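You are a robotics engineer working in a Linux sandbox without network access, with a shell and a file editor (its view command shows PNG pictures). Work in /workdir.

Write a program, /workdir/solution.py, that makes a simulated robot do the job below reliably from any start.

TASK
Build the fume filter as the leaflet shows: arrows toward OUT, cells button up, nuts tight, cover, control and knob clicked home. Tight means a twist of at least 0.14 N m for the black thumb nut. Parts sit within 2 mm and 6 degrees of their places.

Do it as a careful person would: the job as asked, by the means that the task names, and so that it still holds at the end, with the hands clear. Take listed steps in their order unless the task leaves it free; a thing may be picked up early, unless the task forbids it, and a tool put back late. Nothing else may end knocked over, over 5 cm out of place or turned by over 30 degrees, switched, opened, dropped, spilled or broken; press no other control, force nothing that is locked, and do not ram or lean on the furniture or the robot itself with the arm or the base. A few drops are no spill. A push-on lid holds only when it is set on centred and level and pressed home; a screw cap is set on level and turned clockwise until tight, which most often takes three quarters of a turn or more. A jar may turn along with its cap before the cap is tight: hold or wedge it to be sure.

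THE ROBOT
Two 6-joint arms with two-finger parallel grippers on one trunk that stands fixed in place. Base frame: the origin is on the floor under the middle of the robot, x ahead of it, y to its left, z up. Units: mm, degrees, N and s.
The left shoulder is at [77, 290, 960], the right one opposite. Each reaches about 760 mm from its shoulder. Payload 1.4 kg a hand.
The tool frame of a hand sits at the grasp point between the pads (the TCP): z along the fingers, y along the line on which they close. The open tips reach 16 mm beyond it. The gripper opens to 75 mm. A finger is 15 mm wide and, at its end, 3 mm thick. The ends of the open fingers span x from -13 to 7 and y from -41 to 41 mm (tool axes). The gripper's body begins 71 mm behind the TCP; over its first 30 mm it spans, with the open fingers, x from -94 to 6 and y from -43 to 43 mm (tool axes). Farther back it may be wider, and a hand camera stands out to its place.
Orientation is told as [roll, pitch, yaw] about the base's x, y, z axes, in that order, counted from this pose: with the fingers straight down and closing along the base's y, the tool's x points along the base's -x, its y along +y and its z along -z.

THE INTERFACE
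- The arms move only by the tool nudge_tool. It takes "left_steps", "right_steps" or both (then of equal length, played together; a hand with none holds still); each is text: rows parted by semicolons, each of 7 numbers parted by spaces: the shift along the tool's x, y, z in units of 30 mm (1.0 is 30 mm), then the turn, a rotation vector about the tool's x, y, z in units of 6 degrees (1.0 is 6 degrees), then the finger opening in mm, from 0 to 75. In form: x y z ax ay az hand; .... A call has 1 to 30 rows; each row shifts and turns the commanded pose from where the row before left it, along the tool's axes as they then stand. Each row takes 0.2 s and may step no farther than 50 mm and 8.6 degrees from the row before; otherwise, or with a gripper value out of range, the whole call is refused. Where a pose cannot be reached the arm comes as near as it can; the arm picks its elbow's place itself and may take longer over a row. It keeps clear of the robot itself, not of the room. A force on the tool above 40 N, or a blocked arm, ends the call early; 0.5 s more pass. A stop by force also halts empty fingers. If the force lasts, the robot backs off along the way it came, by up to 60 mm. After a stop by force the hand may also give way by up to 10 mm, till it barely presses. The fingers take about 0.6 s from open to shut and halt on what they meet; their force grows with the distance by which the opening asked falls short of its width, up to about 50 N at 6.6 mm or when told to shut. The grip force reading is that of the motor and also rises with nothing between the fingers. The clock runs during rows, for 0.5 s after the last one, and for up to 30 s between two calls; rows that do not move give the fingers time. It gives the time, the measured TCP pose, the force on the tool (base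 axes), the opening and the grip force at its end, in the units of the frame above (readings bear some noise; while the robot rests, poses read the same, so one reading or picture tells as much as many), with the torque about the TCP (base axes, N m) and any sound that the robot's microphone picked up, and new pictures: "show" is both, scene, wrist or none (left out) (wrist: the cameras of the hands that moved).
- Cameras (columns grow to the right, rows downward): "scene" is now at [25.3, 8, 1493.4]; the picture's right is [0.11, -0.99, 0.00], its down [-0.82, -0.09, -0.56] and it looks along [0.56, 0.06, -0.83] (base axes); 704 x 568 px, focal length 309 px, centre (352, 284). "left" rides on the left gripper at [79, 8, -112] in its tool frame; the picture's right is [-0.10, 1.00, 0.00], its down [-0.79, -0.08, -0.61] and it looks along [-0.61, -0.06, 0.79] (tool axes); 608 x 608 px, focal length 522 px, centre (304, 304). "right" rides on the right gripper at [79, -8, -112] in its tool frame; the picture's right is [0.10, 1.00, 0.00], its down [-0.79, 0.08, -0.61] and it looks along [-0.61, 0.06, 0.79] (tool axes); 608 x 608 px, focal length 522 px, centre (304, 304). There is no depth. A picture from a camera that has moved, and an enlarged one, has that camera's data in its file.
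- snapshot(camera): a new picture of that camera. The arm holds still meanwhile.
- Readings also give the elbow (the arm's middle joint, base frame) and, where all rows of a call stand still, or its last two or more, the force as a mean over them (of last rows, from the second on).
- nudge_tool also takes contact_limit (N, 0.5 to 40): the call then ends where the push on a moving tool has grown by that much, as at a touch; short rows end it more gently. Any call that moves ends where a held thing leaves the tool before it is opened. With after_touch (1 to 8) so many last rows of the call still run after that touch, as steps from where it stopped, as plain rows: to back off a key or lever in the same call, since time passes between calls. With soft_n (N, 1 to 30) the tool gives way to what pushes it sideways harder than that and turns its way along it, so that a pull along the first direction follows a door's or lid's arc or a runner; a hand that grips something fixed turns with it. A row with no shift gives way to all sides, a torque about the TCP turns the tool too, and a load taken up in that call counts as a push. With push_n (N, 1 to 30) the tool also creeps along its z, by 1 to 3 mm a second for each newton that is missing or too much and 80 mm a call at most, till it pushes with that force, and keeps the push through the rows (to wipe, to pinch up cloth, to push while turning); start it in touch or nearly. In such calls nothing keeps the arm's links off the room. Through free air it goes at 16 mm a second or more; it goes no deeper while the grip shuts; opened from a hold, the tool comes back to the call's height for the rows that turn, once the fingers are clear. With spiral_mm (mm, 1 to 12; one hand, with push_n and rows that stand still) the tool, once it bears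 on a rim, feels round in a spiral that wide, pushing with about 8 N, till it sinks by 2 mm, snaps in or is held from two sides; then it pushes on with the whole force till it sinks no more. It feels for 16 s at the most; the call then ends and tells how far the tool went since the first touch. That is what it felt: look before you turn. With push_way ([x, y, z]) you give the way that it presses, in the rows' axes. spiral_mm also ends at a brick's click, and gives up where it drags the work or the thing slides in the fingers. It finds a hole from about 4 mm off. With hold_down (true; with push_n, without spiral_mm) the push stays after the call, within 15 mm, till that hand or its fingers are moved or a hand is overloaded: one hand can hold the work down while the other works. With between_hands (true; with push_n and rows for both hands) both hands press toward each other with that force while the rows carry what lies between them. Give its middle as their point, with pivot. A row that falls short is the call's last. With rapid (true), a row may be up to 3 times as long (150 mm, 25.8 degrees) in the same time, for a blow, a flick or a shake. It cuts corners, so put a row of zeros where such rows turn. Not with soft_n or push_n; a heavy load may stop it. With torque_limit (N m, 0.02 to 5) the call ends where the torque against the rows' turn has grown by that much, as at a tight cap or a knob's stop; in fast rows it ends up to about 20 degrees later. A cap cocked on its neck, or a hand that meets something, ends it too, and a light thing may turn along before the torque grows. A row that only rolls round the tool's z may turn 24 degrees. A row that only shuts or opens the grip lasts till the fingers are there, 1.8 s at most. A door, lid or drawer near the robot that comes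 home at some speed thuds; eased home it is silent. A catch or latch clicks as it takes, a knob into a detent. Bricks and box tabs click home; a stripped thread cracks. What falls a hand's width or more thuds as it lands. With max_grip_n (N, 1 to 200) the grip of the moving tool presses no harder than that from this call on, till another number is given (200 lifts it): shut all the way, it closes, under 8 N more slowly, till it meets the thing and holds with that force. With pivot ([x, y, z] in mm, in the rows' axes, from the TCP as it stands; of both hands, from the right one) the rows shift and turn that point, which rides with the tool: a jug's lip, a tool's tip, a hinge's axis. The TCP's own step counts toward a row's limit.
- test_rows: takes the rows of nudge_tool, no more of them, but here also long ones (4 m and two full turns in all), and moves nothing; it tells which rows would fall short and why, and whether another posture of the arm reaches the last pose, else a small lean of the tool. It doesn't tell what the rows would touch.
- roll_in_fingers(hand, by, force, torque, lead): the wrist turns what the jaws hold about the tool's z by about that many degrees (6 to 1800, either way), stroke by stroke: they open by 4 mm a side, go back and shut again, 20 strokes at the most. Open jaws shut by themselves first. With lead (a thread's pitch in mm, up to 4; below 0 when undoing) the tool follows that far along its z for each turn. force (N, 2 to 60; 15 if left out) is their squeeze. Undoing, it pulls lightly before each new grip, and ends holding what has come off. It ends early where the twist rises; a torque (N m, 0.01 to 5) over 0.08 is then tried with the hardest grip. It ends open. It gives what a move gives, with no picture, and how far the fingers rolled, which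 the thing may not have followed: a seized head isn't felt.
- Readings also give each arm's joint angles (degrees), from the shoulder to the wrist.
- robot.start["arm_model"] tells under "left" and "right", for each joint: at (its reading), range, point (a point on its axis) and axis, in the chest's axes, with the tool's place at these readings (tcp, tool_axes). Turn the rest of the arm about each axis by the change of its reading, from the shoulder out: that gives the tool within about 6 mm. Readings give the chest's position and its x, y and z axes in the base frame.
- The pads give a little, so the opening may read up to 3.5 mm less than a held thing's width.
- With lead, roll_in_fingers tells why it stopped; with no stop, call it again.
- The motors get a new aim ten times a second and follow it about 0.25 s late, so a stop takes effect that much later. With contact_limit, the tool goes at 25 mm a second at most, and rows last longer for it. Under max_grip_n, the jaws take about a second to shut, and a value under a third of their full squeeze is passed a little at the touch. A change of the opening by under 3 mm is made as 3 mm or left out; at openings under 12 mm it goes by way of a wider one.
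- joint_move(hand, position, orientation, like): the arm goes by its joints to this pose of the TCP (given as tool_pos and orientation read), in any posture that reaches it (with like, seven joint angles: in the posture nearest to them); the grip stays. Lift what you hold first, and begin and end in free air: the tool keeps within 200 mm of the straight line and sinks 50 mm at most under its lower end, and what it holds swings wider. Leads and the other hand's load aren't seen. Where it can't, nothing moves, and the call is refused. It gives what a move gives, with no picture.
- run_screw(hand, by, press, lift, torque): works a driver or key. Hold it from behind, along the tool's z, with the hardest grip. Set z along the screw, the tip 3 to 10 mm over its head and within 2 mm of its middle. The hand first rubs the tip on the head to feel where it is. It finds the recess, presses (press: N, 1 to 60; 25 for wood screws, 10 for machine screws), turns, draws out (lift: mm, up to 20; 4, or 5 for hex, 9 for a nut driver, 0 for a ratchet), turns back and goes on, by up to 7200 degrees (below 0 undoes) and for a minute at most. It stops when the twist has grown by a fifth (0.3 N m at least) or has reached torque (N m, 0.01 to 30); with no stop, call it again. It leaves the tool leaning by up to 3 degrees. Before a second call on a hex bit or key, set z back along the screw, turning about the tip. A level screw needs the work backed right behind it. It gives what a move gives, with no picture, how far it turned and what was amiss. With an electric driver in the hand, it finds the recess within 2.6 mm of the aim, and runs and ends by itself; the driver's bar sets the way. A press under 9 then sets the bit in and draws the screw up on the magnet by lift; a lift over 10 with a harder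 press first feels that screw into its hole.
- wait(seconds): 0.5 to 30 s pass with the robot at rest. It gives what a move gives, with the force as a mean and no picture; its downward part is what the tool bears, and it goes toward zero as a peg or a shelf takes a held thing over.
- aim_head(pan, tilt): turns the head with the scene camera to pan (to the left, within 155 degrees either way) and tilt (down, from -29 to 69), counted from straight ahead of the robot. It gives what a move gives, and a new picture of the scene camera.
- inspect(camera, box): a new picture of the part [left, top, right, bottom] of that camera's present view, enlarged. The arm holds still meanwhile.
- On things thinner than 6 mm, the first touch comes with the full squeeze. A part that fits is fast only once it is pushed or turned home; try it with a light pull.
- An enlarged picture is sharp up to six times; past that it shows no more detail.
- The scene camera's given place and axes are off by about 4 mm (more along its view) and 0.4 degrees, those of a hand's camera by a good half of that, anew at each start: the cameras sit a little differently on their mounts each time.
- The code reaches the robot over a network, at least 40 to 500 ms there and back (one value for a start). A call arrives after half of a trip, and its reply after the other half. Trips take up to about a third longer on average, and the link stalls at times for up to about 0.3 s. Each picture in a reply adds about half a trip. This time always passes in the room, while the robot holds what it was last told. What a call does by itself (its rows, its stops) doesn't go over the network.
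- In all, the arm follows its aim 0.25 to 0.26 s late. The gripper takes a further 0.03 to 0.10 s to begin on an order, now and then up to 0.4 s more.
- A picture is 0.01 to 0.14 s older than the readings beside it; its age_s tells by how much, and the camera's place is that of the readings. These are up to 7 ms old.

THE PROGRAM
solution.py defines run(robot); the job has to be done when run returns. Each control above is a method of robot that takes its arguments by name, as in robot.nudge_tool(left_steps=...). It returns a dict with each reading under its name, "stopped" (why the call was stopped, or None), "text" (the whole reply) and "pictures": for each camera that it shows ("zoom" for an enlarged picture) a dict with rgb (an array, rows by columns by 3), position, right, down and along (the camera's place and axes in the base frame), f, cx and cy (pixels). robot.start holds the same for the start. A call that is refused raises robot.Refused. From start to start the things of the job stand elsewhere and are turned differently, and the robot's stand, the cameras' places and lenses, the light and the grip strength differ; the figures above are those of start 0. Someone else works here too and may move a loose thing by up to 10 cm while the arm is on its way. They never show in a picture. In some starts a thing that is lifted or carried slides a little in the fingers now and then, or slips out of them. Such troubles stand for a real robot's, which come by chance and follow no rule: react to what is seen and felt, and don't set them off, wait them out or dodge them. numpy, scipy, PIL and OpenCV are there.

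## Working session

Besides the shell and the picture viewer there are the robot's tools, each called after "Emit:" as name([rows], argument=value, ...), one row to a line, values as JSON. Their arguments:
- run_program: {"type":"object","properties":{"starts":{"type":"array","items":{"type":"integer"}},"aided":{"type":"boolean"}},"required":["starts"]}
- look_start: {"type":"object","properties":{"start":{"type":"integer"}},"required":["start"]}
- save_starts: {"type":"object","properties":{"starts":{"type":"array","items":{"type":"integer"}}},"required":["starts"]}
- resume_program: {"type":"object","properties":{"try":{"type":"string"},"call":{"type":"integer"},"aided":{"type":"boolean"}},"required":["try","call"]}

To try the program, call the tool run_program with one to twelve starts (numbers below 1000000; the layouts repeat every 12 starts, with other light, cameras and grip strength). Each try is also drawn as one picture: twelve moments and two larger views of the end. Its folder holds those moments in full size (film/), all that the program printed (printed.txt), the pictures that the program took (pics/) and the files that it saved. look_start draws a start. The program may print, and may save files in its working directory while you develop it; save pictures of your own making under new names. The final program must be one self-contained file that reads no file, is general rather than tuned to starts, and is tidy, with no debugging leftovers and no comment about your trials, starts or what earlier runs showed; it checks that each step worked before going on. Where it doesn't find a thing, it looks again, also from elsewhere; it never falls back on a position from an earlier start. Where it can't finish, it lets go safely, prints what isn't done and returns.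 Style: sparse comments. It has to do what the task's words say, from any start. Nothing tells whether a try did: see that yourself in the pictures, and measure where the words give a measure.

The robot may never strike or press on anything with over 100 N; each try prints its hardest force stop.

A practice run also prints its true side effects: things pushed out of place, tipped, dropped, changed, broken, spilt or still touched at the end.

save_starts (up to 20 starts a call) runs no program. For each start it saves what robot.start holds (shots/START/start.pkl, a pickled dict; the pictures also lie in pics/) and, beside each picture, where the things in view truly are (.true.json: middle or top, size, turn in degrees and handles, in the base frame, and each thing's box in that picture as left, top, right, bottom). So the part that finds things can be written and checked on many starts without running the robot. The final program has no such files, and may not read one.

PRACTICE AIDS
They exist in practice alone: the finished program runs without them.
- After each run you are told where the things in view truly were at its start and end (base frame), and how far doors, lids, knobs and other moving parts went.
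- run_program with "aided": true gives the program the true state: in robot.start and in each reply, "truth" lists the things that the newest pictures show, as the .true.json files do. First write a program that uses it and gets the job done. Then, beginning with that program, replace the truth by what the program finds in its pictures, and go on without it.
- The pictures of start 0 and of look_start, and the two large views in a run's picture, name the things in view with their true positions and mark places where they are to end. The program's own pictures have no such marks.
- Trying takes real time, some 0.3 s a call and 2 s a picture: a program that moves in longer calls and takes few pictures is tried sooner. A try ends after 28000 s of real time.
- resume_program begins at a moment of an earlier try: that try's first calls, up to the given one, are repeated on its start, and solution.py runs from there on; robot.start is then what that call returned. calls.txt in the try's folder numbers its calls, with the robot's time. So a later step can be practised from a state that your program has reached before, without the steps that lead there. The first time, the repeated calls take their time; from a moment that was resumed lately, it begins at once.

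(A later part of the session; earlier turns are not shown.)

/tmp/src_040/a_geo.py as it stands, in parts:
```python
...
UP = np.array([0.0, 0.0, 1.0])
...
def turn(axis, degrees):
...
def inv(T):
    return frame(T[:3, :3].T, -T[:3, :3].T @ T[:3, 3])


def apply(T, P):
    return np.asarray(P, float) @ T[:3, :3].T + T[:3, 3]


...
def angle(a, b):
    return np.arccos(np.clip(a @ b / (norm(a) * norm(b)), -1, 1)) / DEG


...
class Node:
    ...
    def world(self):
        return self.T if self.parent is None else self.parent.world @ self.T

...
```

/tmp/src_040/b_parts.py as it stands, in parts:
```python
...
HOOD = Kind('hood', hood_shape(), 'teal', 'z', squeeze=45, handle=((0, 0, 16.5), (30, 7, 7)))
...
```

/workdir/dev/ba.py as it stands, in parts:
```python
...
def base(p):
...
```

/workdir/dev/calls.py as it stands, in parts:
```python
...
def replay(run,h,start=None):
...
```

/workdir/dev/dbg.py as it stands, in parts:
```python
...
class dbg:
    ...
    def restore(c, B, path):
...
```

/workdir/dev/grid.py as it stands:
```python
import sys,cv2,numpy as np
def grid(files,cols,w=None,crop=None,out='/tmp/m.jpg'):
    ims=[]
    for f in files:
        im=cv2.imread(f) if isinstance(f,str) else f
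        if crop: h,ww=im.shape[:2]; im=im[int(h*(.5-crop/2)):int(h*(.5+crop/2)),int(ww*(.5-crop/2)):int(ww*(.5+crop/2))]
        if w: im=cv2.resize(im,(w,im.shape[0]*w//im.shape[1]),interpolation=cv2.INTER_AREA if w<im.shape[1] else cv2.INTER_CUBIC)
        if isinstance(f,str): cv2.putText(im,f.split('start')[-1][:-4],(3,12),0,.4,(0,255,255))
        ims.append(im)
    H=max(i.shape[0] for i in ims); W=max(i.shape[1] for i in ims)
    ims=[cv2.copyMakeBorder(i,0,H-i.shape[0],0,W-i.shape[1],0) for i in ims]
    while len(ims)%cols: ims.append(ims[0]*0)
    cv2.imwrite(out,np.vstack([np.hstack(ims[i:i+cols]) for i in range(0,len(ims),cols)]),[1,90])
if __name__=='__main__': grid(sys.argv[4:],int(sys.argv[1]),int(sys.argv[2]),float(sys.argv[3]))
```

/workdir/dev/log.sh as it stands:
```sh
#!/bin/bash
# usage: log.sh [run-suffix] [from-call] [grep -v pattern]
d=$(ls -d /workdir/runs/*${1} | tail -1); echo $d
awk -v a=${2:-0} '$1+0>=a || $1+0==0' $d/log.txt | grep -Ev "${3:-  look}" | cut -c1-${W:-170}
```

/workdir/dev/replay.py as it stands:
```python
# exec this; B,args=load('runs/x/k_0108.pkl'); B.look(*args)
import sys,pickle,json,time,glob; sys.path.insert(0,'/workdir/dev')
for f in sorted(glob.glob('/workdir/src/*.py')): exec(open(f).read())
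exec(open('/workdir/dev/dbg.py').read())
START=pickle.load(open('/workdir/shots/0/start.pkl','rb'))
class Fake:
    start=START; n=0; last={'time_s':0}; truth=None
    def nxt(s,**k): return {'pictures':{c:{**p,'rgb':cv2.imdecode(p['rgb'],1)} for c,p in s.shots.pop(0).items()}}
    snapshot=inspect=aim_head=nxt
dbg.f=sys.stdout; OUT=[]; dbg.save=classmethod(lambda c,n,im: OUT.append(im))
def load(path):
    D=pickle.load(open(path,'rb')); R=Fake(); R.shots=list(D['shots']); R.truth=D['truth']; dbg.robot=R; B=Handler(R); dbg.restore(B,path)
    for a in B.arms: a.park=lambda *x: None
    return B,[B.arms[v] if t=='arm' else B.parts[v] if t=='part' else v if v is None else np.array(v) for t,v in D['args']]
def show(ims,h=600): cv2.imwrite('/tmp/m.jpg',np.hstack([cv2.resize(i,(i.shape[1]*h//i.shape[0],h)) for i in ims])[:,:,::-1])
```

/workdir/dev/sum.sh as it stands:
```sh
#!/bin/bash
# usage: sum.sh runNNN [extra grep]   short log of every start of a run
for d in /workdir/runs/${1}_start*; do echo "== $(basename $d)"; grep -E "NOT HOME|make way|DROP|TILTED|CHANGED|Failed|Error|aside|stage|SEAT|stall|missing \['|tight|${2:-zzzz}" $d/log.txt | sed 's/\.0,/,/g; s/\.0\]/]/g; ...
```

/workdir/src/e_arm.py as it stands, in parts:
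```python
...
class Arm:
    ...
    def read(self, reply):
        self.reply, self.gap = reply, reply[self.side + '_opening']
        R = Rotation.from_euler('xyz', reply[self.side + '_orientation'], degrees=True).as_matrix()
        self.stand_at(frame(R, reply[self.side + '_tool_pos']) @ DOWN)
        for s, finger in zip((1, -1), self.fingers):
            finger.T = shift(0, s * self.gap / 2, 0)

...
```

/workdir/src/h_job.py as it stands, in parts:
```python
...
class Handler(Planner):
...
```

```bash
cd /workdir; rm -rf /tmp/src_040; cp -r src /tmp/src_040; W=140 dev/sum.sh 040 | grep -v ' S '; for s in 87 95 88 92; do echo $s; grep -E "SEAT (knob|speed|cell c|hood)" runs/040_start$s/log.txt | sed 's/  */ /g; s/real.*//' | cut -c1-140; grep wring runs/040_start$s/log.txt | awk '$6>0.17{print $1,$4,$5,$6}' | tr '\n' ';'; echo; done
```

```text
== 040_start87
 16 16 aside damper ring [390.5 -28.6 742.1] [ 425. -215. 742.1] right
 49 79 aside knob [ 474.9 -142.5 745.1] [ 470. -275. 745.1] right
 78 127 aside speed control [ 384.4 -143.1 748.1] [ 500. -200. 748.1] right
 105 169 aside damper ring [ 515.7 -122.3 742.1] [ 530. -320. 742.1] right
 201 330 stall [ 0.4 -0.8 19.7 -0.9 -0.9 0.2] [-0.2 2.2 1.2 -1.9 -0.8 -0.6] [0.17, -0.39, 6.61]
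 216 353 stage grille [676.6 147.6 763.1] left 6.15 10.00 45.00
 315 505 stall [ 1.4 -0.9 18.6 -0.1 -0.4 -0.6] [-0.1 2.1 2.1 -2.6 -0.6 -0.6] [0.52, -0.5, 8.63]
 405 647 stage carbon cartridge [677.7 192.5 763.1] left 6.29 15.00 45.00
 664 1077 stall [-0.7 -0.6 3.4 -0. 0.1 -0.1] [-0.2 2.7 0.8 -2.5 -0.5 -0.5] [-1.56, 0.53, 8.33]
 677 1108 stage hood [ 721.2 -197.3 761.6] right 13.08 60.00 52.60
 756 1239 stall [ 2.8 -2.5 25.8 -0.4 -0.1 -1.7] [-0.1 1.5 1.5 -1.6 -0.6 -0.7] [1.88, -1.68, 5.84]
 759 1258 stall [ 5.3 -6.1 23.4 -4.7 -3.9 -1.9] [ 0.1 1. 1.4 -2.3 0. -0. ] [2.67, -2.56, 7.85]
 788 1316 stall [ 4.7 -4.3 22.9 -0.8 -1. -0.1] [-0.1 2.3 2.2 -2.1 -0.6 -0.6] [0.12, -0.08, 9.67]
 804 1352 stall [ 2.2 -1.4 29. -0.7 -0.4 -0. ] [-0. 2. 1.2 -1.6 -0.4 -0.7] [-0.49, 0.45, 5.39]
 807 1372 stall [ 5.6 -3.5 23.9 -2.5 -2.1 1.1] [-0.1 1.3 1.1 -2.4 -0.1 -0.1] [-1.12, 0.93, 5.51]
 810 1391 CHANGED the hood does not go in
1476 2467 stall [-0.8 1. 5.5 0.1 -0.2 0.4] [-0.1 3.1 1.1 -2.9 -0.3 -0.4] [-0.96, 0.64, 9.57]
== 040_start88
 16 18 aside speed control [ 394.3 -104.6 748.1] [ 440. -200. 748.1] right
 46 80 aside damper ring [ 484.9 -120.9 742.1] [ 440. -350. 742.1] right
 71 128 aside damper ring [ 527.4 -122.4 742.1] [ 515. -335. 742.1] right
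 111 207 aside knob [424.1 -39.9 745.1] [ 485. -170. 745.1] right
 227 428 stall [ 0.8 -1. 18.6 -0.3 0.3 -0.2] [-0. 1.9 1.6 -2.3 -0.1 -0.4] [-0.67, 0.34, 6.2]
 617 1174 stall [ 2. 1.9 21.4 0. -0.3 0.6] [-0.2 2.4 2.1 -2.9 -0.5 0.1] [-0.03, 3.19, 11.39]
 631 1211 stall [ 3.1 1.1 21.4 0. 0. 0.9] [-0.2 2.4 2.2 -3.3 -0.9 -0.3] [0.02, 3.4, 11.98]
== 040_start92
 16 16 aside damper ring [428. -43.6 740. ] [ 440. -245. 740.] right
 548 920 stall [ 0.6 -0.4 2.3 0.1 -0. 0.3] [-0.1 1.7 0.7 -1.1 -0.6 0.2] [-0.21, 0.1, 4.3]
== 040_start95
 16 15 aside knob [ 395.6 -112.7 745.7] [ 410. -245. 745.7] right
 24 36 CHANGED the knob is not where it was
 33 45 aside cell [439.2 31.6 755.7] [410. 115. 755.7] left
 130 206 stage grille [694.1 237.6 763.7] left 6.62 10.00 45.00
 192 309 stall [ 0.7 -0.7 19.4 -0.1 -0.4 0.1] [-0.2 1.9 1.7 -2.2 -0.7 -0.6] [0.1, -0.39, 6]
 569 959 stall [-0.6 -0.4 3.3 0. 0.4 0.2] [-0.2 2.7 0.9 -2.4 -0.3 -0.6] [-1.62, 0.34, 8.15]
 682 1136 stage damper ring [ 622.3 -108.7 742.7] right 4.81 18.05 29.97
1249 2110 stall [ 0.1 -0.7 6.2 -0.1 0.1 -0.1] [-0.1 3.1 1.6 -3.6 -0.5 -0.4] [-1.33, 0.25, 10.47]
87
 627 1007 SEAT cell cover [-42. -47. 33.] [-0.2 0.1 -0.5 0.3 -0.4 0.1] true [-42.5 -46.6 33. ] yaw 180.00 tilt 0 [761.0, 785.0] 
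 677 1108 SEAT speed control [ 44. -46. 16.] [ 0.2 0. -1.6 0.1 0.3 -0.1] 
 883 1504 SEAT hood [ 0. 10. 50.1] [ 0.2 0.6 1.2 -1.9 0. -0.3] true [ 0.9 10.6 50. ] yaw -1.00 tilt 0 [767.0, 814.0] 
1488 2498 SEAT knob [ 44. -46. 34.] [-0.1 0.1 1.3 0.2 0.2 0. ] true [ 43.8 -46.7 34. ] yaw 104.00 tilt 0 [767.0, 781.0] 
1208 9.55 0.24 0.18;1212 5.05 0.24 0.18;1216 0.55 0.31 0.25;1443 -12.79 0.36 0.30;
95
 542 908 SEAT cell cover [-42. -47. 33.] [-0.2 0. -0.4 0.2 -0.3 0.1] true [-41.8 -47.4 33. ] yaw 181.00 tilt 0 [761.0, 785.0] 
 584 983 SEAT speed control [ 44. -46. 16.] [ 0.1 0. 0.3 -0.1 0.2 -0.1] true [ 44.5 -46. 22. ] yaw 180.00 tilt 0 [747.0, 777.0] 
 598 1006 SEAT speed control [ 44. -46. 16.] [ 0.2 0.1 -0.5 -0.3 0.3 -0.2] true [ 44.5 -46. 21. ] yaw 180.00 tilt 0 [746.0, 776.0] 
 645 1083 SEAT hood [ 0. 10. 50.1] [-0.7 0.5 1. -1.7 0.1 -0.1] true [-0.5 9.2 50. ] yaw 0.00 tilt 0 [767.0, 814.0] 
1263 2145 SEAT knob [ 44. -46. 34.] [-0.1 0.1 1.5 0.1 0.2 0. ] 
974 5.37 0.29 0.21;978 0.87 0.35 0.27;1213 5.37 0.28 0.20;1217 0.87 0.33 0.25;
88
 532 1012 SEAT cell cover [-42. -47. 33.] [-0.1 0.1 -0.4 0.2 -0. -0. ] true [-41.2 -48.1 33. ] yaw 1.00 tilt 0 [761.0, 785.0] 
 581 1108 SEAT speed control [ 44. -46. 16.] [ 0. 0.2 -0.5 0. -0.5 -0.1] 
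 661 1269 SEAT hood [ 0. 10. 50.1] [-0.4 0.1 0. 0.7 0.1 0.1] true [-0.4 9.2 50. ] yaw 0.00 tilt 0 [767.0, 814.0] 
1295 2445 SEAT knob [ 44. -46. 34.] [ 0.1 -0. 0.9 0.1 0.1 0. ] 
978 -3.95 0.30 0.22;982 -8.45 0.35 0.27;1226 0.80 0.29 0.21;1230 -3.70 0.28 0.21;1234 -8.20 0.23 0.21;1238 -12.70 0.29 0.21;1242 -17.20 0.24 0.21;
92
 478 800 SEAT cell cover [-42. -47. 33.] [-0.1 -0.1 -0.7 -0.3 -0.1 -0. ] true [-41.8 -47.4 33. ] yaw 0.00 tilt 0 [761.0, 785.0] 
 510 855 SEAT speed control [ 44. -46. 16.] [ 0. 0.1 -0.8 0.2 0.2 0.1] 
 560 949 SEAT hood [ 0. 10. 50.1] [-0.7 0.2 0.8 -1.8 0. 0. ] true [-0.5 9.2 50. ] yaw 0.00 tilt 0 [767.0, 814.0] 
1161 1932 SEAT knob [ 44. -46. 34.] [ 0.1 -0.1 0.1 0. -0. 0. ] 
869 9.35 0.28 0.20;873 4.85 0.33 0.24;1097 5.19 0.26 0.18;1101 0.69 0.30 0.23;1105 -3.81 0.30 0.23;1109 -8.31 0.26 0.23;1113 -12.81 0.25 0.23;1117 -17.31 0.33 0.26;
```

View /workdir/runs/040_start88/film.png

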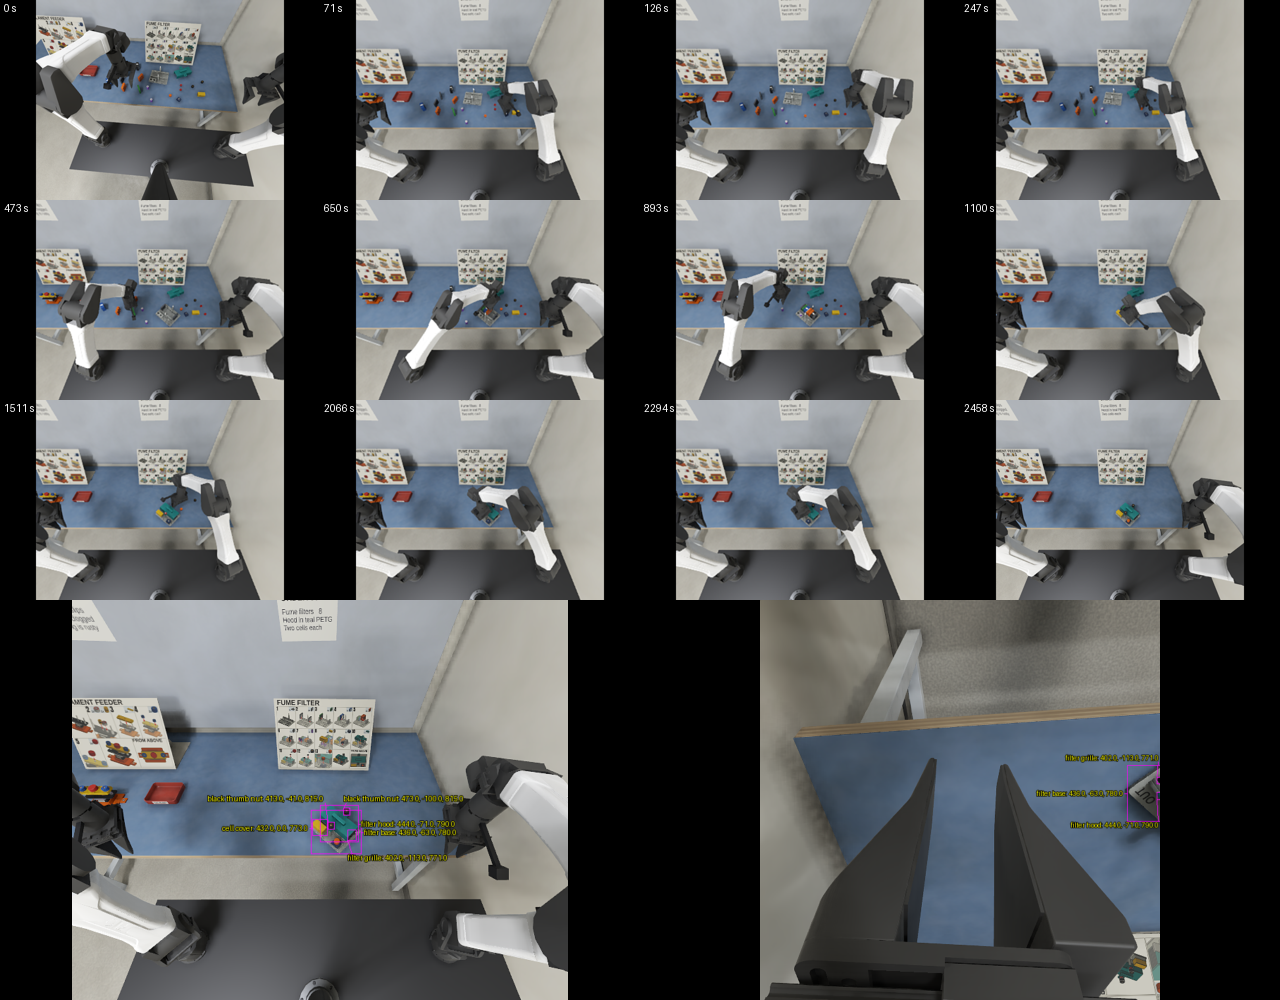

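```bash
cd /workdir; cat > dev/t_nut.py <<'E'
import pickle, numpy as np, glob, re, sys
for d in sorted(sum((glob.glob(f'/workdir/runs/{r}_start*') for r in sys.argv[1:]),[])):
    c=pickle.load(open(d+'/calls.pkl','rb'))
    W=[l.split() for l in open(d+'/log.txt') if ' wring ' in l]
    hot=[w for w in W if float(w[5])>0.1]
    if not hot: continue
    groups=[]
    for w in hot:
        if not groups or int(w[0])-int(groups[-1][-1][0])>60: groups.append([])
        groups[-1].append(w)
    for g in groups:
        i=int(g[-1][0])-1; r=c[i][2]
        idle=float(g[0][4])-float(g[0][5])
        def yaw(js):
            for j in js:
                t=[x for x in c[j][2].get('truth') or [] if 'thumb' in x['name'] and x['centre'][2]>800]
                if c[j][0]=='snapshot' and t:
                    b=[x for x in c[j][2]['truth'] if x['name']=='filter base']
                    x=min(t,key=lambda x:np.hypot(x['centre'][0]-r['right_tool_pos'][0],x['centre'][1]-r['right_tool_pos'][1]))
                    k=[k for k in x if 'turn' in k or 'yaw' in k][0]
                    return x[k],b[0][k] if b else np.nan
            return np.nan,np.nan
        a,b=yaw(range(int(g[0][0]),0,-1)),yaw(range(i,len(c)))
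        print(d[-11:],'grip',r['right_gripper_force'],'idle %.2f'%idle,'net',' '.join('%.2f'%(float(w[4])-idle) for w in g),'| rolls %.0f..%.0f hand %.0f nut %.0f base %.0f'%(float(g[0][3]),float(g[-1][3]),95-float(g[-1][3]),(a[0]-b[0])%360,a[1]-b[1]))
E
python dev/t_nut.py 036 039 040
```

```text
/036_start2 grip 53.0 idle 0.07 net 0.17 0.22 0.20 0.33 | rolls 14..1 hand 94 nut 92 base 0
/036_start2 grip 53.4 idle 0.07 net 0.15 0.19 0.21 0.27 | rolls 14..1 hand 94 nut 92 base 0
/036_start5 grip 54.9 idle 0.07 net 0.26 | rolls 14..14 hand 81 nut 77 base 0
/036_start5 grip 54.8 idle 0.07 net 0.11 0.18 0.19 0.27 | rolls 14..1 hand 94 nut 91 base 0
/036_start6 grip 54.8 idle 0.07 net 0.11 0.17 0.21 0.25 | rolls 14..1 hand 94 nut 88 base 0
/036_start6 grip 54.8 idle 0.07 net 0.13 0.17 0.21 0.21 0.23 0.26 | rolls 14..-8 hand 103 nut 92 base 0
039_start72 grip 50.4 idle 0.09 net 0.17 0.32 | rolls 14..10 hand 85 nut 83 base 0
039_start72 grip 50.1 idle 0.08 net 0.14 0.18 0.24 0.28 | rolls 14..1 hand 94 nut 91 base 0
039_start73 grip 44.8 idle 0.07 net 0.14 0.18 0.23 0.28 | rolls 10..-4 hand 99 nut 95 base 0
039_start73 grip 46.2 idle 0.07 net 0.16 0.19 0.21 0.25 | rolls 10..-4 hand 99 nut 93 base 0
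040_start87 grip 44.7 idle 0.06 net 0.13 0.18 0.18 0.25 | rolls 14..1 hand 94 nut 91 base 0
040_start87 grip 45.3 idle 0.06 net 0.30 | rolls -13..-13 hand 108 nut 103 base 0
040_start88 grip 44.6 idle 0.08 net 0.11 0.17 0.22 0.27 | rolls 5..-8 hand 103 nut 100 base 0
040_start88 grip 44.1 idle 0.08 net 0.13 0.17 0.21 0.20 0.15 0.21 0.16 | rolls 10..-17 hand 112 nut 95 base 0
040_start92 grip 49.9 idle 0.09 net 0.17 0.19 0.24 | rolls 14..5 hand 90 nut 83 base 0
040_start92 grip 49.9 idle 0.07 net 0.14 0.17 0.19 0.23 0.23 0.19 0.18 0.26 | rolls 14..-17 hand 112 nut 92 base 0
040_start95 grip 45.9 idle 0.08 net 0.11 0.16 0.21 0.27 | rolls 14..1 hand 94 nut 91 base 0
040_start95 grip 46.0 idle 0.09 net 0.12 0.14 0.19 0.24 | rolls 14..1 hand 94 nut 90 base 0
```

```bash
cd /workdir; W=400 dev/log.sh 040_start87 735 'zzz' | awk '$1+0<=884' | sed 's/\(plea\|carb\|knob\|cell\|dust\|fan\|damp\|spee\|thum\|gril\):[0-9.]*\(\[[^]]*\]\)\? \?//g; s/  */ /g' | cut -c1-160 | grep -v "settle\|base?"
```

```text
/workdir/runs/040_start87
 738 1211 look l [-0.2 -0.4 -1. 0.4 -0.7 0.1] base:0.44[ 1.3 0.4 0. -0. 0. -2.2] hood:0.63 
 746 1225 look l [-0.3 -0.7 -0.2 0. -0. 0. ] base:0.30[ 1.5 2. 0. -0. 0. -0.4] hood:0.64 
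 747 1225 look l [-0.1 -0.3 -0.1 0. -0. -0.1] hood:0.60
 747 1225 landed [-2.9 -2.1 -0.2 0.7 0.5 -0.3] 4.09
 754 1237 look l [ 0.3 -0.1 0.3 -0.1 0.1 -0. ] base:0.47[-2.1 0.9 -0. 0. -0. 1.9] hood:0.63 
 755 1237 look l [-0. -0. -0. 0. -0. 0.] hood:0.61
 755 1237 landed [ 1.2 -0.8 -0.9 0. 0.3 -1.7] 1.28
 755 1237 MARK lined
 756 1239 stall [ 2.8 -2.5 25.8 -0.4 -0.1 -1.7] [-0.1 1.5 1.5 -1.6 -0.6 -0.7] [1.88, -1.68, 5.84]
 757 1256 > nudge_tool the left tool went since the first touch: [1.2, -1.6, -2.7]
 758 1256 seek [ 4.7 -6.3 23.9 -4.6 -3.8 -2. ] [0. 0. 0. 0. 0. 0.] None
 759 1258 stall [ 5.3 -6.1 23.4 -4.7 -3.9 -1.9] [ 0.1 1. 1.4 -2.3 0. -0. ] [2.67, -2.56, 7.85]
 760 1275 > nudge_tool the left tool went since the first touch: [0.2, -0.2, -0.4]
 761 1276 seek [ 6.7 -7.8 23.9 -7.9 -6.9 -1.8] [0. 0. 0. 0. 0. 0.] None
 762 1277 down [ 6.3 -8.1 23.2 -7.9 -6.9 -1.8] [-0. 1.1 1.3 -2.4 0. -0. ] [0.57, -0.54, 5.46]
 766 1282 look l [-0.3 -0.1 0.2 -0.2 0.1 0.1] base:0.38[ 4.4 1.7 -0. 0. -0. -1.9] hood:0.73[ 3.3 -0.2 -0.4 -0.2 9.2 -0.5] 
 780 1306 look l [ 3.7 1.3 1.1 -0.1 -0.2 -0.3] hood:0.77 
 781 1306 look l [-0.1 0.2 0.1 0.1 0.1 -0. ] hood:0.82
 781 1306 landed [ 2.6 1.1 -2.9 0.2 0.3 -0.5] 2.89
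 785 1312 look l [ 0.5 0.3 0.6 0.1 -0.1 -0.1] hood:0.77 
 786 1312 look l [-0.1 0.1 0.2 0. -0. -0. ] hood:0.81
 786 1312 landed [-0.6 0.5 0.4 0.4 0.2 -0. ] 1.34
 786 1312 MARK lined
 788 1316 stall [ 4.7 -4.3 22.9 -0.8 -1. -0.1] [-0.1 2.3 2.2 -2.1 -0.6 -0.6] [0.12, -0.08, 9.67]
 789 1332 > nudge_tool the left tool went since the first touch: [0.1, -0.2, -0.4]
 790 1333 seek [ 4.8 -7.1 23.9 -3.5 -3.9 -0.3] [0. 0. 0. 0. 0. 0.] None
 791 1335 down [ 5.1 -7.2 23. -3.5 -3.9 -0.2] [ 0. 1.2 1.3 -2.4 -0. -0.1] [0.23, 0.45, 6.55]
 795 1339 look l [-0.5 0.2 0.4 0.1 -0.1 -0.2] base:0.38[-0.3 -3.6 -0. -0. 0. -1.2] hood:0.75[ 1.2 0. -1.5 -0. 4.2 -0.1] 
 802 1350 look l [ 0.3 0.3 0.7 0. 0.1 -0.1] hood:0.75 
 803 1350 look l [ 0.2 0.2 0.1 0. 0. -0. ] hood:0.80
 803 1350 landed [-0.1 0.9 -0.5 0.1 0.3 0.1] 1.15
 803 1350 MARK lined
 804 1352 stall [ 2.2 -1.4 29. -0.7 -0.4 -0. ] [-0. 2. 1.2 -1.6 -0.4 -0.7] [-0.49, 0.45, 5.39]
 805 1369 > nudge_tool the left tool went since the first touch: [2.6, -0.9, -5.5]
 806 1370 seek [ 6.3 -3. 24.4 -2.5 -2.1 1.1] [0. 0. 0. 0. 0. 0.] None
 807 1372 stall [ 5.6 -3.5 23.9 -2.5 -2.1 1.1] [-0.1 1.3 1.1 -2.4 -0.1 -0.1] [-1.12, 0.93, 5.51]
 808 1388 > nudge_tool the left tool went since the first touch: [0.2, -0.1, -0.3]
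 809 1389 seek [ 6.4 -5.6 24.1 -5.1 -4.2 1.2] [0. 0. 0. 0. 0. 0.] None
 810 1391 down [ 6.3 -5.6 23.7 -5.1 -4.3 1.3] [-0. 1.5 1. -2.5 -0.1 -0.1] [-0.62, 0.45, 6.96]
 810 1391 CHANGED the hood does not go in
 833 1423 refound hood [476.6 191.9 761.6] [-0. 0. 1.] 1.15 (array([476.6, 191.8, 761.6]), array([0., 0., 1.]), 1.24)
 833 1423 survey level 738.09 missing [] real 1122
 833 1423 fetch hood [476.6 191.8 761.6] left 4.93 60.00 19.76
 836 1439 look l [-0.6 0.3 -0.7 -0.4 -1. 0. ] hood:0.72[ 2.4 -1.6 0. 0. 0. -0.4]
 839 1441 look l [-0.1 -0.4 -0.2 -0.2 -0.1 -0. ] hood:0.71[0.7 2.5 0. 0. 0. 0.2]
 843 1447 look l [ 0.2 0.1 -0. 0.1 -0.1 0. ] hood:0.70
 843 1447 landed [ 1.4 1.5 -0.5 0.1 -0.1 0.3] 1.13
 844 1448 take hood [ 1.6 1.7 1.3 0.1 -0.1 0.3]
 846 1451 gap 59.00 60.00 41.30
 850 1457 look l [-0.7 -0.2 0. -0.3 0.1 -0.1] base:0.60 hood:0.62
 860 1476 look l [ 0.3 0.2 -0.5 0.2 0.1 0. ] base:0.40 hood:0.62
 861 1476 look l [ 0.1 -0. 0.2 0. 0. -0. ] hood:0.61[ 0.8 0.1 -1.7 0. 0.7 0. ]
 861 1476 landed [-0.7 1.7 -0.5 0.8 1. 0.3] 3.25
 868 1488 look l [ 0.1 -0.1 -0.2 0. 0. 0. ] base:0.54 hood:0.63
 869 1488 look l [ 0. -0. -0.1 -0. -0. 0. ] hood:0.60
 869 1488 landed [-0.4 0.1 -0.4 0.1 0.3 -0.3] 0.86
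 869 1488 MARK lined
 873 1494 down [ 1.5 -1.4 0.9 -0.1 0.1 -0.4] [ 0. 1.2 2.1 -2.1 -0.4 -0.4] [1.65, -1.69, 5.56]
 874 1496 press 5.00 [-1.2 0. -0.7] [1.03, -1.16, 8.13]
 876 1497 look l [0.2 0.1 0.3 0.2 0.1 0. ] base:0.77 hood:0.64[-0.1 -0.1 1.4 -0. 1.6 -0.1]
 877 1497 look l [ 0.1 -0.2 -0.1 0. 0. 0. ] hood:0.65
 877 1497 seen [-0.4 0.1 2.3 1.6 1.9 -0.4] [-0.1 -0.1 0.1 -0.1 -0.1 -0. ] [-1.98, 2.06, -0.68]
 877 1497 sits 0.82 [ 0.2 0.2 0.6 0.8 0.2 -0.1]
 883 1504 look l [ 0.1 0.1 -0.2 0.1 0. 0. ] base:0.80 hood:0.70[ 0.3 0.7 1. -1.9 0. -0.3]
 883 1504 sits 0.69 [ 0.2 0.6 1.2 -1.9 0. -0.3]
 883 1504 SEAT hood [ 0. 10. 50.1] [ 0.2 0.6 1.2 -1.9 0. -0.3] true [ 0.9 10.6 50. ] yaw -1.00 tilt 0 [767.0, 814.0] real 1180
 883 1504 fetch damper ring [ 426.5 -217.1 742.1] right 2.16 18.05 9.99
```

```bash
cd /workdir; grep -hE "(fetch|stage) hood" runs/03[679]*/log.txt runs/040*/log.txt | sed 's/  */ /g' | cut -c1-90; r=runs/040_start87; h=$(grep -A12 "fetch hood" runs/040_start88/log.txt | grep " look" | awk '{printf "runs/040_start88/l_%04d.jpg ",$1}' | awk '{print $NF}'); python dev/grid.py 3 560 0 $r/l_0738.jpg $r/l_0754.jpg $r/l_0785.jpg $r/l_0868.jpg runs/040_start88/l_0614.jpg $h 2>&1 | tail -1; ls runs/040_start88/l_06[01]*
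```

```text
 823 1326 fetch hood [ 629.9 -163. 753.4] right 8.07 60.00 29.58
 751 1280 stage hood [ 696.6 -209. 761.8] right 13.55 60.00 48.56
 790 1347 fetch hood [473.6 161.9 761.8] left 5.20 60.00 19.96
 679 1050 stage hood [ 725.8 -201.6 764. ] right 12.65 60.00 52.58
 722 1121 fetch hood [490. 193.2 764. ] left 5.21 60.00 19.99
 809 1257 fetch hood [ 0.1 10.6 52.7] right 1.78 14.00 10.37
1006 1586 fetch hood [ 650.6 -181.6 762.6] right 8.80 60.00 35.52
1034 1628 fetch hood [ 642.1 -184.7 762.6] right 8.61 60.00 35.51
1269 2026 fetch hood [ 672.9 -191.4 761.4] right 9.85 60.00 35.53
1297 2066 fetch hood [ 663.3 -193.3 761.4] right 9.13 60.00 35.78
 664 1067 fetch hood [ 610.5 -217.8 757.1] right 7.34 60.00 29.53
 695 1113 fetch hood [ 599.3 -213.7 757.1] right 7.42 60.00 29.63
1067 1823 fetch hood [ 675.7 -262.7 761.9] right 11.24 60.00 35.65
1098 1875 fetch hood [ 668.8 -261.7 761.9] right 9.70 60.00 35.76
 506 846 fetch hood [ 636.5 -224.9 751.6] right 7.72 60.00 29.61
 701 1178 fetch hood [ 638.3 -169.2 760.3] right 7.91 60.00 29.51
 730 1150 stage hood [ 716. -201.2 759.9] right 12.71 60.00 52.80
 771 1220 fetch hood [487.9 190.1 759.9] left 5.16 60.00 20.00
 555 887 fetch hood [ 651.9 -267.4 769. ] right 8.55 60.00 35.65
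 677 1108 stage hood [ 721.2 -197.3 761.6] right 13.08 60.00 52.60
 717 1176 fetch hood [491. 177.8 761.6] left 5.51 60.00 19.95
 833 1423 fetch hood [476.6 191.8 761.6] left 4.93 60.00 19.76
 581 1108 fetch hood [ 646.9 -134.8 761.6] right 8.62 60.00 35.69
 510 855 fetch hood [ 602.4 -200.6 759.5] right 7.24 60.00 29.59
 598 1006 fetch hood [ 653.9 -267.3 762.2] right 8.92 60.00 35.63
runs/040_start88/l_0609.jpg
runs/040_start88/l_0610.jpg
runs/040_start88/l_0614.jpg
runs/040_start88/l_0615.jpg
```

View /tmp/m.jpg

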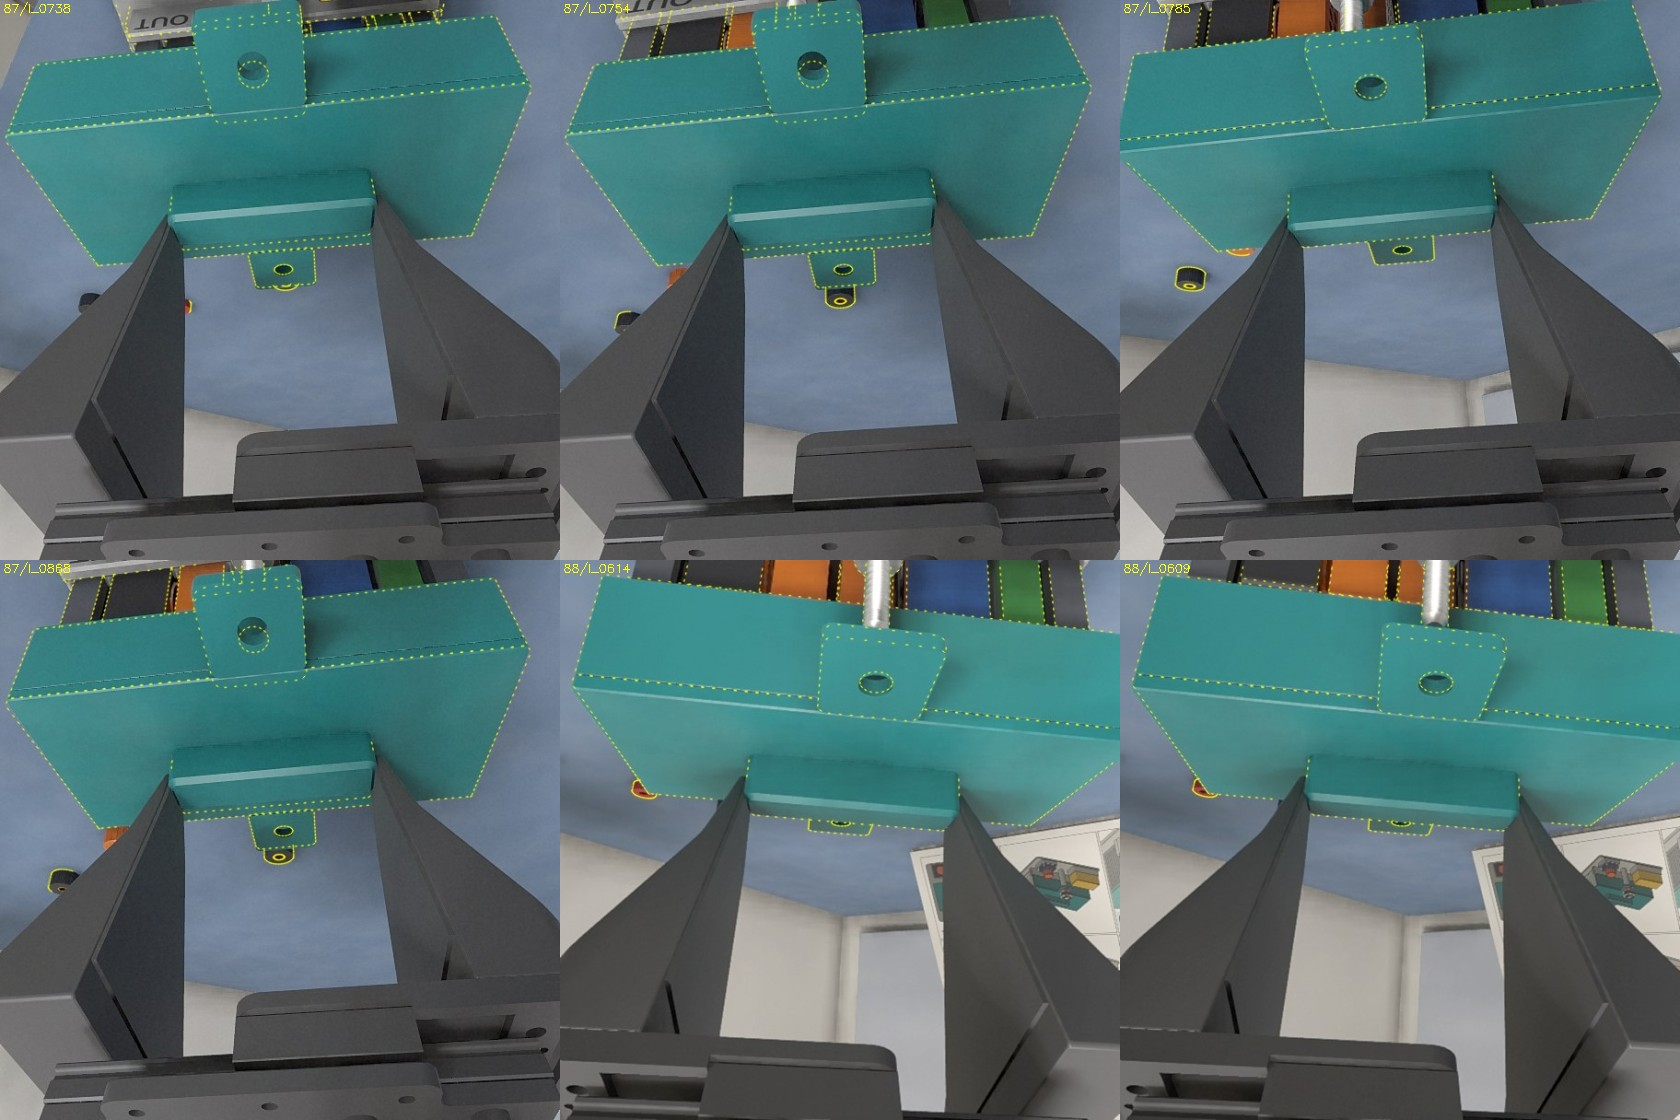

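```bash
cd /workdir; cat > dev/t_hood.py <<'E'
exec(open('/workdir/dev/replay.py').read())
for d in sorted(sum((glob.glob(f'/workdir/runs/{r}_start*') for r in sys.argv[1:]),[])):
    c=pickle.load(open(d+'/calls.pkl','rb')); L=open(d+'/log.txt').read().splitlines()
    for f in sorted(glob.glob(d+'/m_*.pkl')):
        B=Handler(Fake()); dbg.restore(B,f); n=int(f[-8:-4])
        arm=next((a for a in B.arms if a.load and a.load.kind is HOOD),None)
        if not arm: continue
        def last(name):
            for j in range(n-1,0,-1):
                t=[x for x in c[j][2].get('truth') or [] if x['name']==name]
                if t and c[j][0]!='nudge_tool': return t[0]
        h,b=last('filter hood'),last('filter base'); k=[k for k in h if 'turn' in k or 'yaw' in k][0]
        R=turn(2,b[k])[:3,:3]; true=(np.array(h['centre'])-b['centre'])@R-(0,10,10)
        mine=apply(inv(B.base.world),arm.load.world[:3,3])-(0,10,50.1)
        i=next(i for i,l in enumerate(L) if l.split()[:1]==[str(n)] and 'MARK' in l)
        out=[]
        for l in L[i+1:i+9]:
            w=l.split()
            if w[2] in('stall','down'): out.append(w[2]+' '+l.split('[')[1].split()[2])
            if w[2]=='down': break
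        print(d[-11:],n,arm.side[0],'lean %.0f'%angle(arm.hand.T[:3,2],-UP),'true',true.round(1),(h[k]-b[k]+90)%180-90,h.get('tilt'),'mine',mine.round(1),' '.join(out))
E
python dev/t_hood.py 036 037 039 040 2>&1 | tail -40; cat src/c_see.py | sed -n '/^def fit/,$p'
```

```text
/036_start2 853 r lean 28 true [ 0.  -2.9 35. ] -1.0 1 mine [-0.6 -0.8 33.2] down 0.5
/036_start5 832 l lean 17 true [ 0.2 -0.1 33. ] 0.0 1 mine [ 0.2  0.3 32.6] down 1.
/036_start6 752 l lean 17 true [ 0.1 -1.5 29. ] 0.0 1 mine [ 0.3 -0.4 33.3] stall 3.9 down 4.
/036_start6 846 r lean 9 true [-0.5  0.6 33. ] 0.0 0 mine [ 0.   0.  32.4] down 0.5
037_start10 1062 r lean 34 true [ 1.  -2.3 34. ] -1.0 1 mine [ 0.7  0.1 32.9] down -0.2
/037_start7 1327 r lean 34 true [ 0.3 -1.5 33. ] 0.0 1 mine [-0.1  0.1 32.3] down -0.7
/037_start8 730 r lean 28 true [-0.5 -3.6 35. ] 0.0 1 mine [-0.5 -0.8 33. ] stall 26.9 down -1.
/037_start9 1128 r lean 36 true [-0.7 -3.6 34. ] 0.0 1 mine [-0.6 -0.2 32.5] down -0.7
039_start72 537 r lean 27 true [ 0.  -1.5 34. ] 0.0 2 mine [-0.2 -0.7 32.5] stall 21.3 down 22.
039_start72 551 r lean 27 true [ 2.1 -0.8 33. ] -1.0 2 mine [ 1.3  0.2 31.1] down -0.6
039_start73 733 r lean 28 true [-0.3 -2.2 35. ] 0.0 1 mine [-0.4 -0.7 33.2] down -0.8
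039_start75 835 l lean 21 true [-0.8  1.4 31. ] 0.0 2 mine [-1.1  1.  32.2] down 1.4
039_start83 583 r lean 35 true [-0.  -2.8 35. ] 0.0 1 mine [ 0.3  0.3 32.5] down -1.
040_start87 755 l lean 20 true [-4.1 -2.9 32. ] -2.0 2 mine [-0.1  1.2 32.6] stall 25.8 stall 23.4 down 23.2
040_start87 786 l lean 29 true [-3.5 -6.4 34. ] -2.0 2 mine [ 0.1 -1.1 33.9] stall 22.9 down 23.
040_start87 803 l lean 33 true [-2.  -3.6 33. ] -3.0 1 mine [-0.3 -0.9 33. ] stall 29. stall 23.9 down 23.7
040_start87 869 l lean 21 true [ 0.9 -0.8 32. ] -1.0 2 mine [ 0.4 -0.6 33.1] down 0.9
040_start88 615 r lean 33 true [ 0.1 -2.9 34. ] 1.0 1 mine [-0.6 -0.9 32.6] stall 21.4 down 22.
040_start88 629 r lean 35 true [-1.3 -1.5 33. ] 1.0 2 mine [-1.2  0.6 31.3] stall 21.4 down 22.2
040_start88 648 r lean 36 true [-0.4 -0.8 35. ] 0.0 1 mine [-0.8  1.  32.9] down 0.7
040_start92 545 r lean 27 true [ 1.6 -1.5 33. ] -1.0 1 mine [ 0.7  1.  33.4] stall 2.3 down 0.7
040_start95 632 r lean 34 true [ 0.8 -2.2 35. ] 0.0 1 mine [ 0.3  0.  33.1] down -0.6
def fit(views, seen, free, others, spreads, prior=None):
    """Moves the free nodes (node: six sigmas or a covariance) till the edges of the seen ones lie on the
    pictures. Spreads are the search widths of the rounds, in mm. Returns each free node's covariance."""
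    nodes = list(free)
    prior = {n: n.T for n in nodes} | (prior or {})
    stiff = block_diag(*(np.linalg.inv(c if np.ndim(c) == 2 else np.diag(np.square(c))) for c in free.values()))
    for k, spread in enumerate(spreads):
        if k % 3 == 0:
            samples = [(v, s, v.contour(s, others)) for v in views for s in seen]
        H = stiff.copy()
        g = stiff @ np.concatenate([offset(n.T, prior[n]) for n in nodes])
        for v, s, E in samples:
            if len(E) < 3:
                continue
            P, u, n, depth = v.normals(s, E)
            scale = v.f / depth
            r, w = v.match(u, n, np.maximum(spread * scale, 0.8))
            w = w / (0.4 ** 2 + (0.15 * scale) ** 2 + (0.6 * spread * scale) ** 2)
            G = scale[:, None] * np.c_[n, -(n * (u - v.centre)).sum(1) / v.f] @ v.camera.world[:3, :3].T
            J = np.zeros((len(E), len(g)))
            for sign, chain in ((1, s.chain()), (-1, v.camera.chain())):
                for node in set(chain) & set(nodes):
                    A = node.parent.world[:3, :3] if node.parent else np.eye(3)
                    i = 6 * nodes.index(node)
                    J[:, i:i + 6] += sign * np.c_[G @ A, DEG * np.cross(P - node.world[:3, 3], G) @ A]
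            H += J.T @ (J * w[:, None])
            g += J.T @ (w * r)
        for node, x in zip(nodes, np.linalg.solve(H, g).reshape(-1, 6)):
            node.T = moved(node.T, x)
    C = np.linalg.inv(H)
    return {n: C[6 * i:6 * i + 6, 6 * i:6 * i + 6] for i, n in enumerate(nodes)}
```

```bash
cd /workdir; W=300 dev/log.sh 036_start6 809 'zzz' | awk '$1+0<=862' | sed 's/  */ /g' | cut -c1-190 | grep -v "settle\|base?" | tail -16; python dev/grid.py 3 560 0 $(ls runs/036_start6/l_08[34]*.jpg | tail -5 | head -3)  runs/036_start6/l_0845.jpg runs/036_start6/l_0846.jpg 2>&1 | tail -1
```

```text
 841 1308 landed [-1.4 0.6 -0.8 -0. 0.2 0.1] 1.81
 845 1315 look r [-0. -0. 0.1 0. -0. 0. ] base:0.88 hood:0.80 cell:0.88 spee:0.83
 846 1315 look r [-0. -0. -0. 0. -0. -0.] hood:0.83
 846 1315 landed [ 0.1 -0. -1.1 0.1 -0. -0.1] 0.20
 846 1315 MARK lined
 849 1319 down [ 0.9 0.4 0.5 0.3 -0.1 -0.1] [-0.1 1.3 0.7 -0.6 -0.3 -0.5] [0.35, 0.09, 3.15]
 850 1321 press 5.00 [-0.7 -0.1 -0.9] [-0.41, -0.3, 6.72]
 852 1322 look r [ 0. 0. -0.6 -0. 0.1 0. ] base:0.78 hood:0.78 cell:0.94 spee:0.85
 853 1322 look r [ 0. -0. -0.1 0. 0. 0. ] hood:0.82
 853 1322 seen [ 0.6 0.6 0.5 0.2 -0.1 0.1] [-0. -0.2 0.2 -0.1 -0.1 -0.1] [-0.56, 0.41, 0.56]
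 853 1322 sits 0.82 [-0.2 0. 1.1 -0.2 0.1 0.2]
 859 1330 look r [-0. 0. -0.6 -0.1 0. 0. ] base:0.78 hood:0.78 cell:0.94 spee:0.81
 859 1330 sits 0.79 [-0.3 0. 1.2 0. 0. 0. ]
 859 1330 SEAT hood [ 0. 10. 50.1] [-0.3 0. 1.2 0. 0. 0. ] true [-1.2 9.9 50. ] yaw 0.00 tilt 0 [767.0, 814.0] real 1052
 859 1330 fetch damper ring [ 485.9 -242. 744.5] right 2.17 18.05 10.00
 862 1335 look r [ 0.3 -0. 0.2 0. 0. -0. ] base:0.95 knob:0.94 damp:0.95 thum:0.94
```

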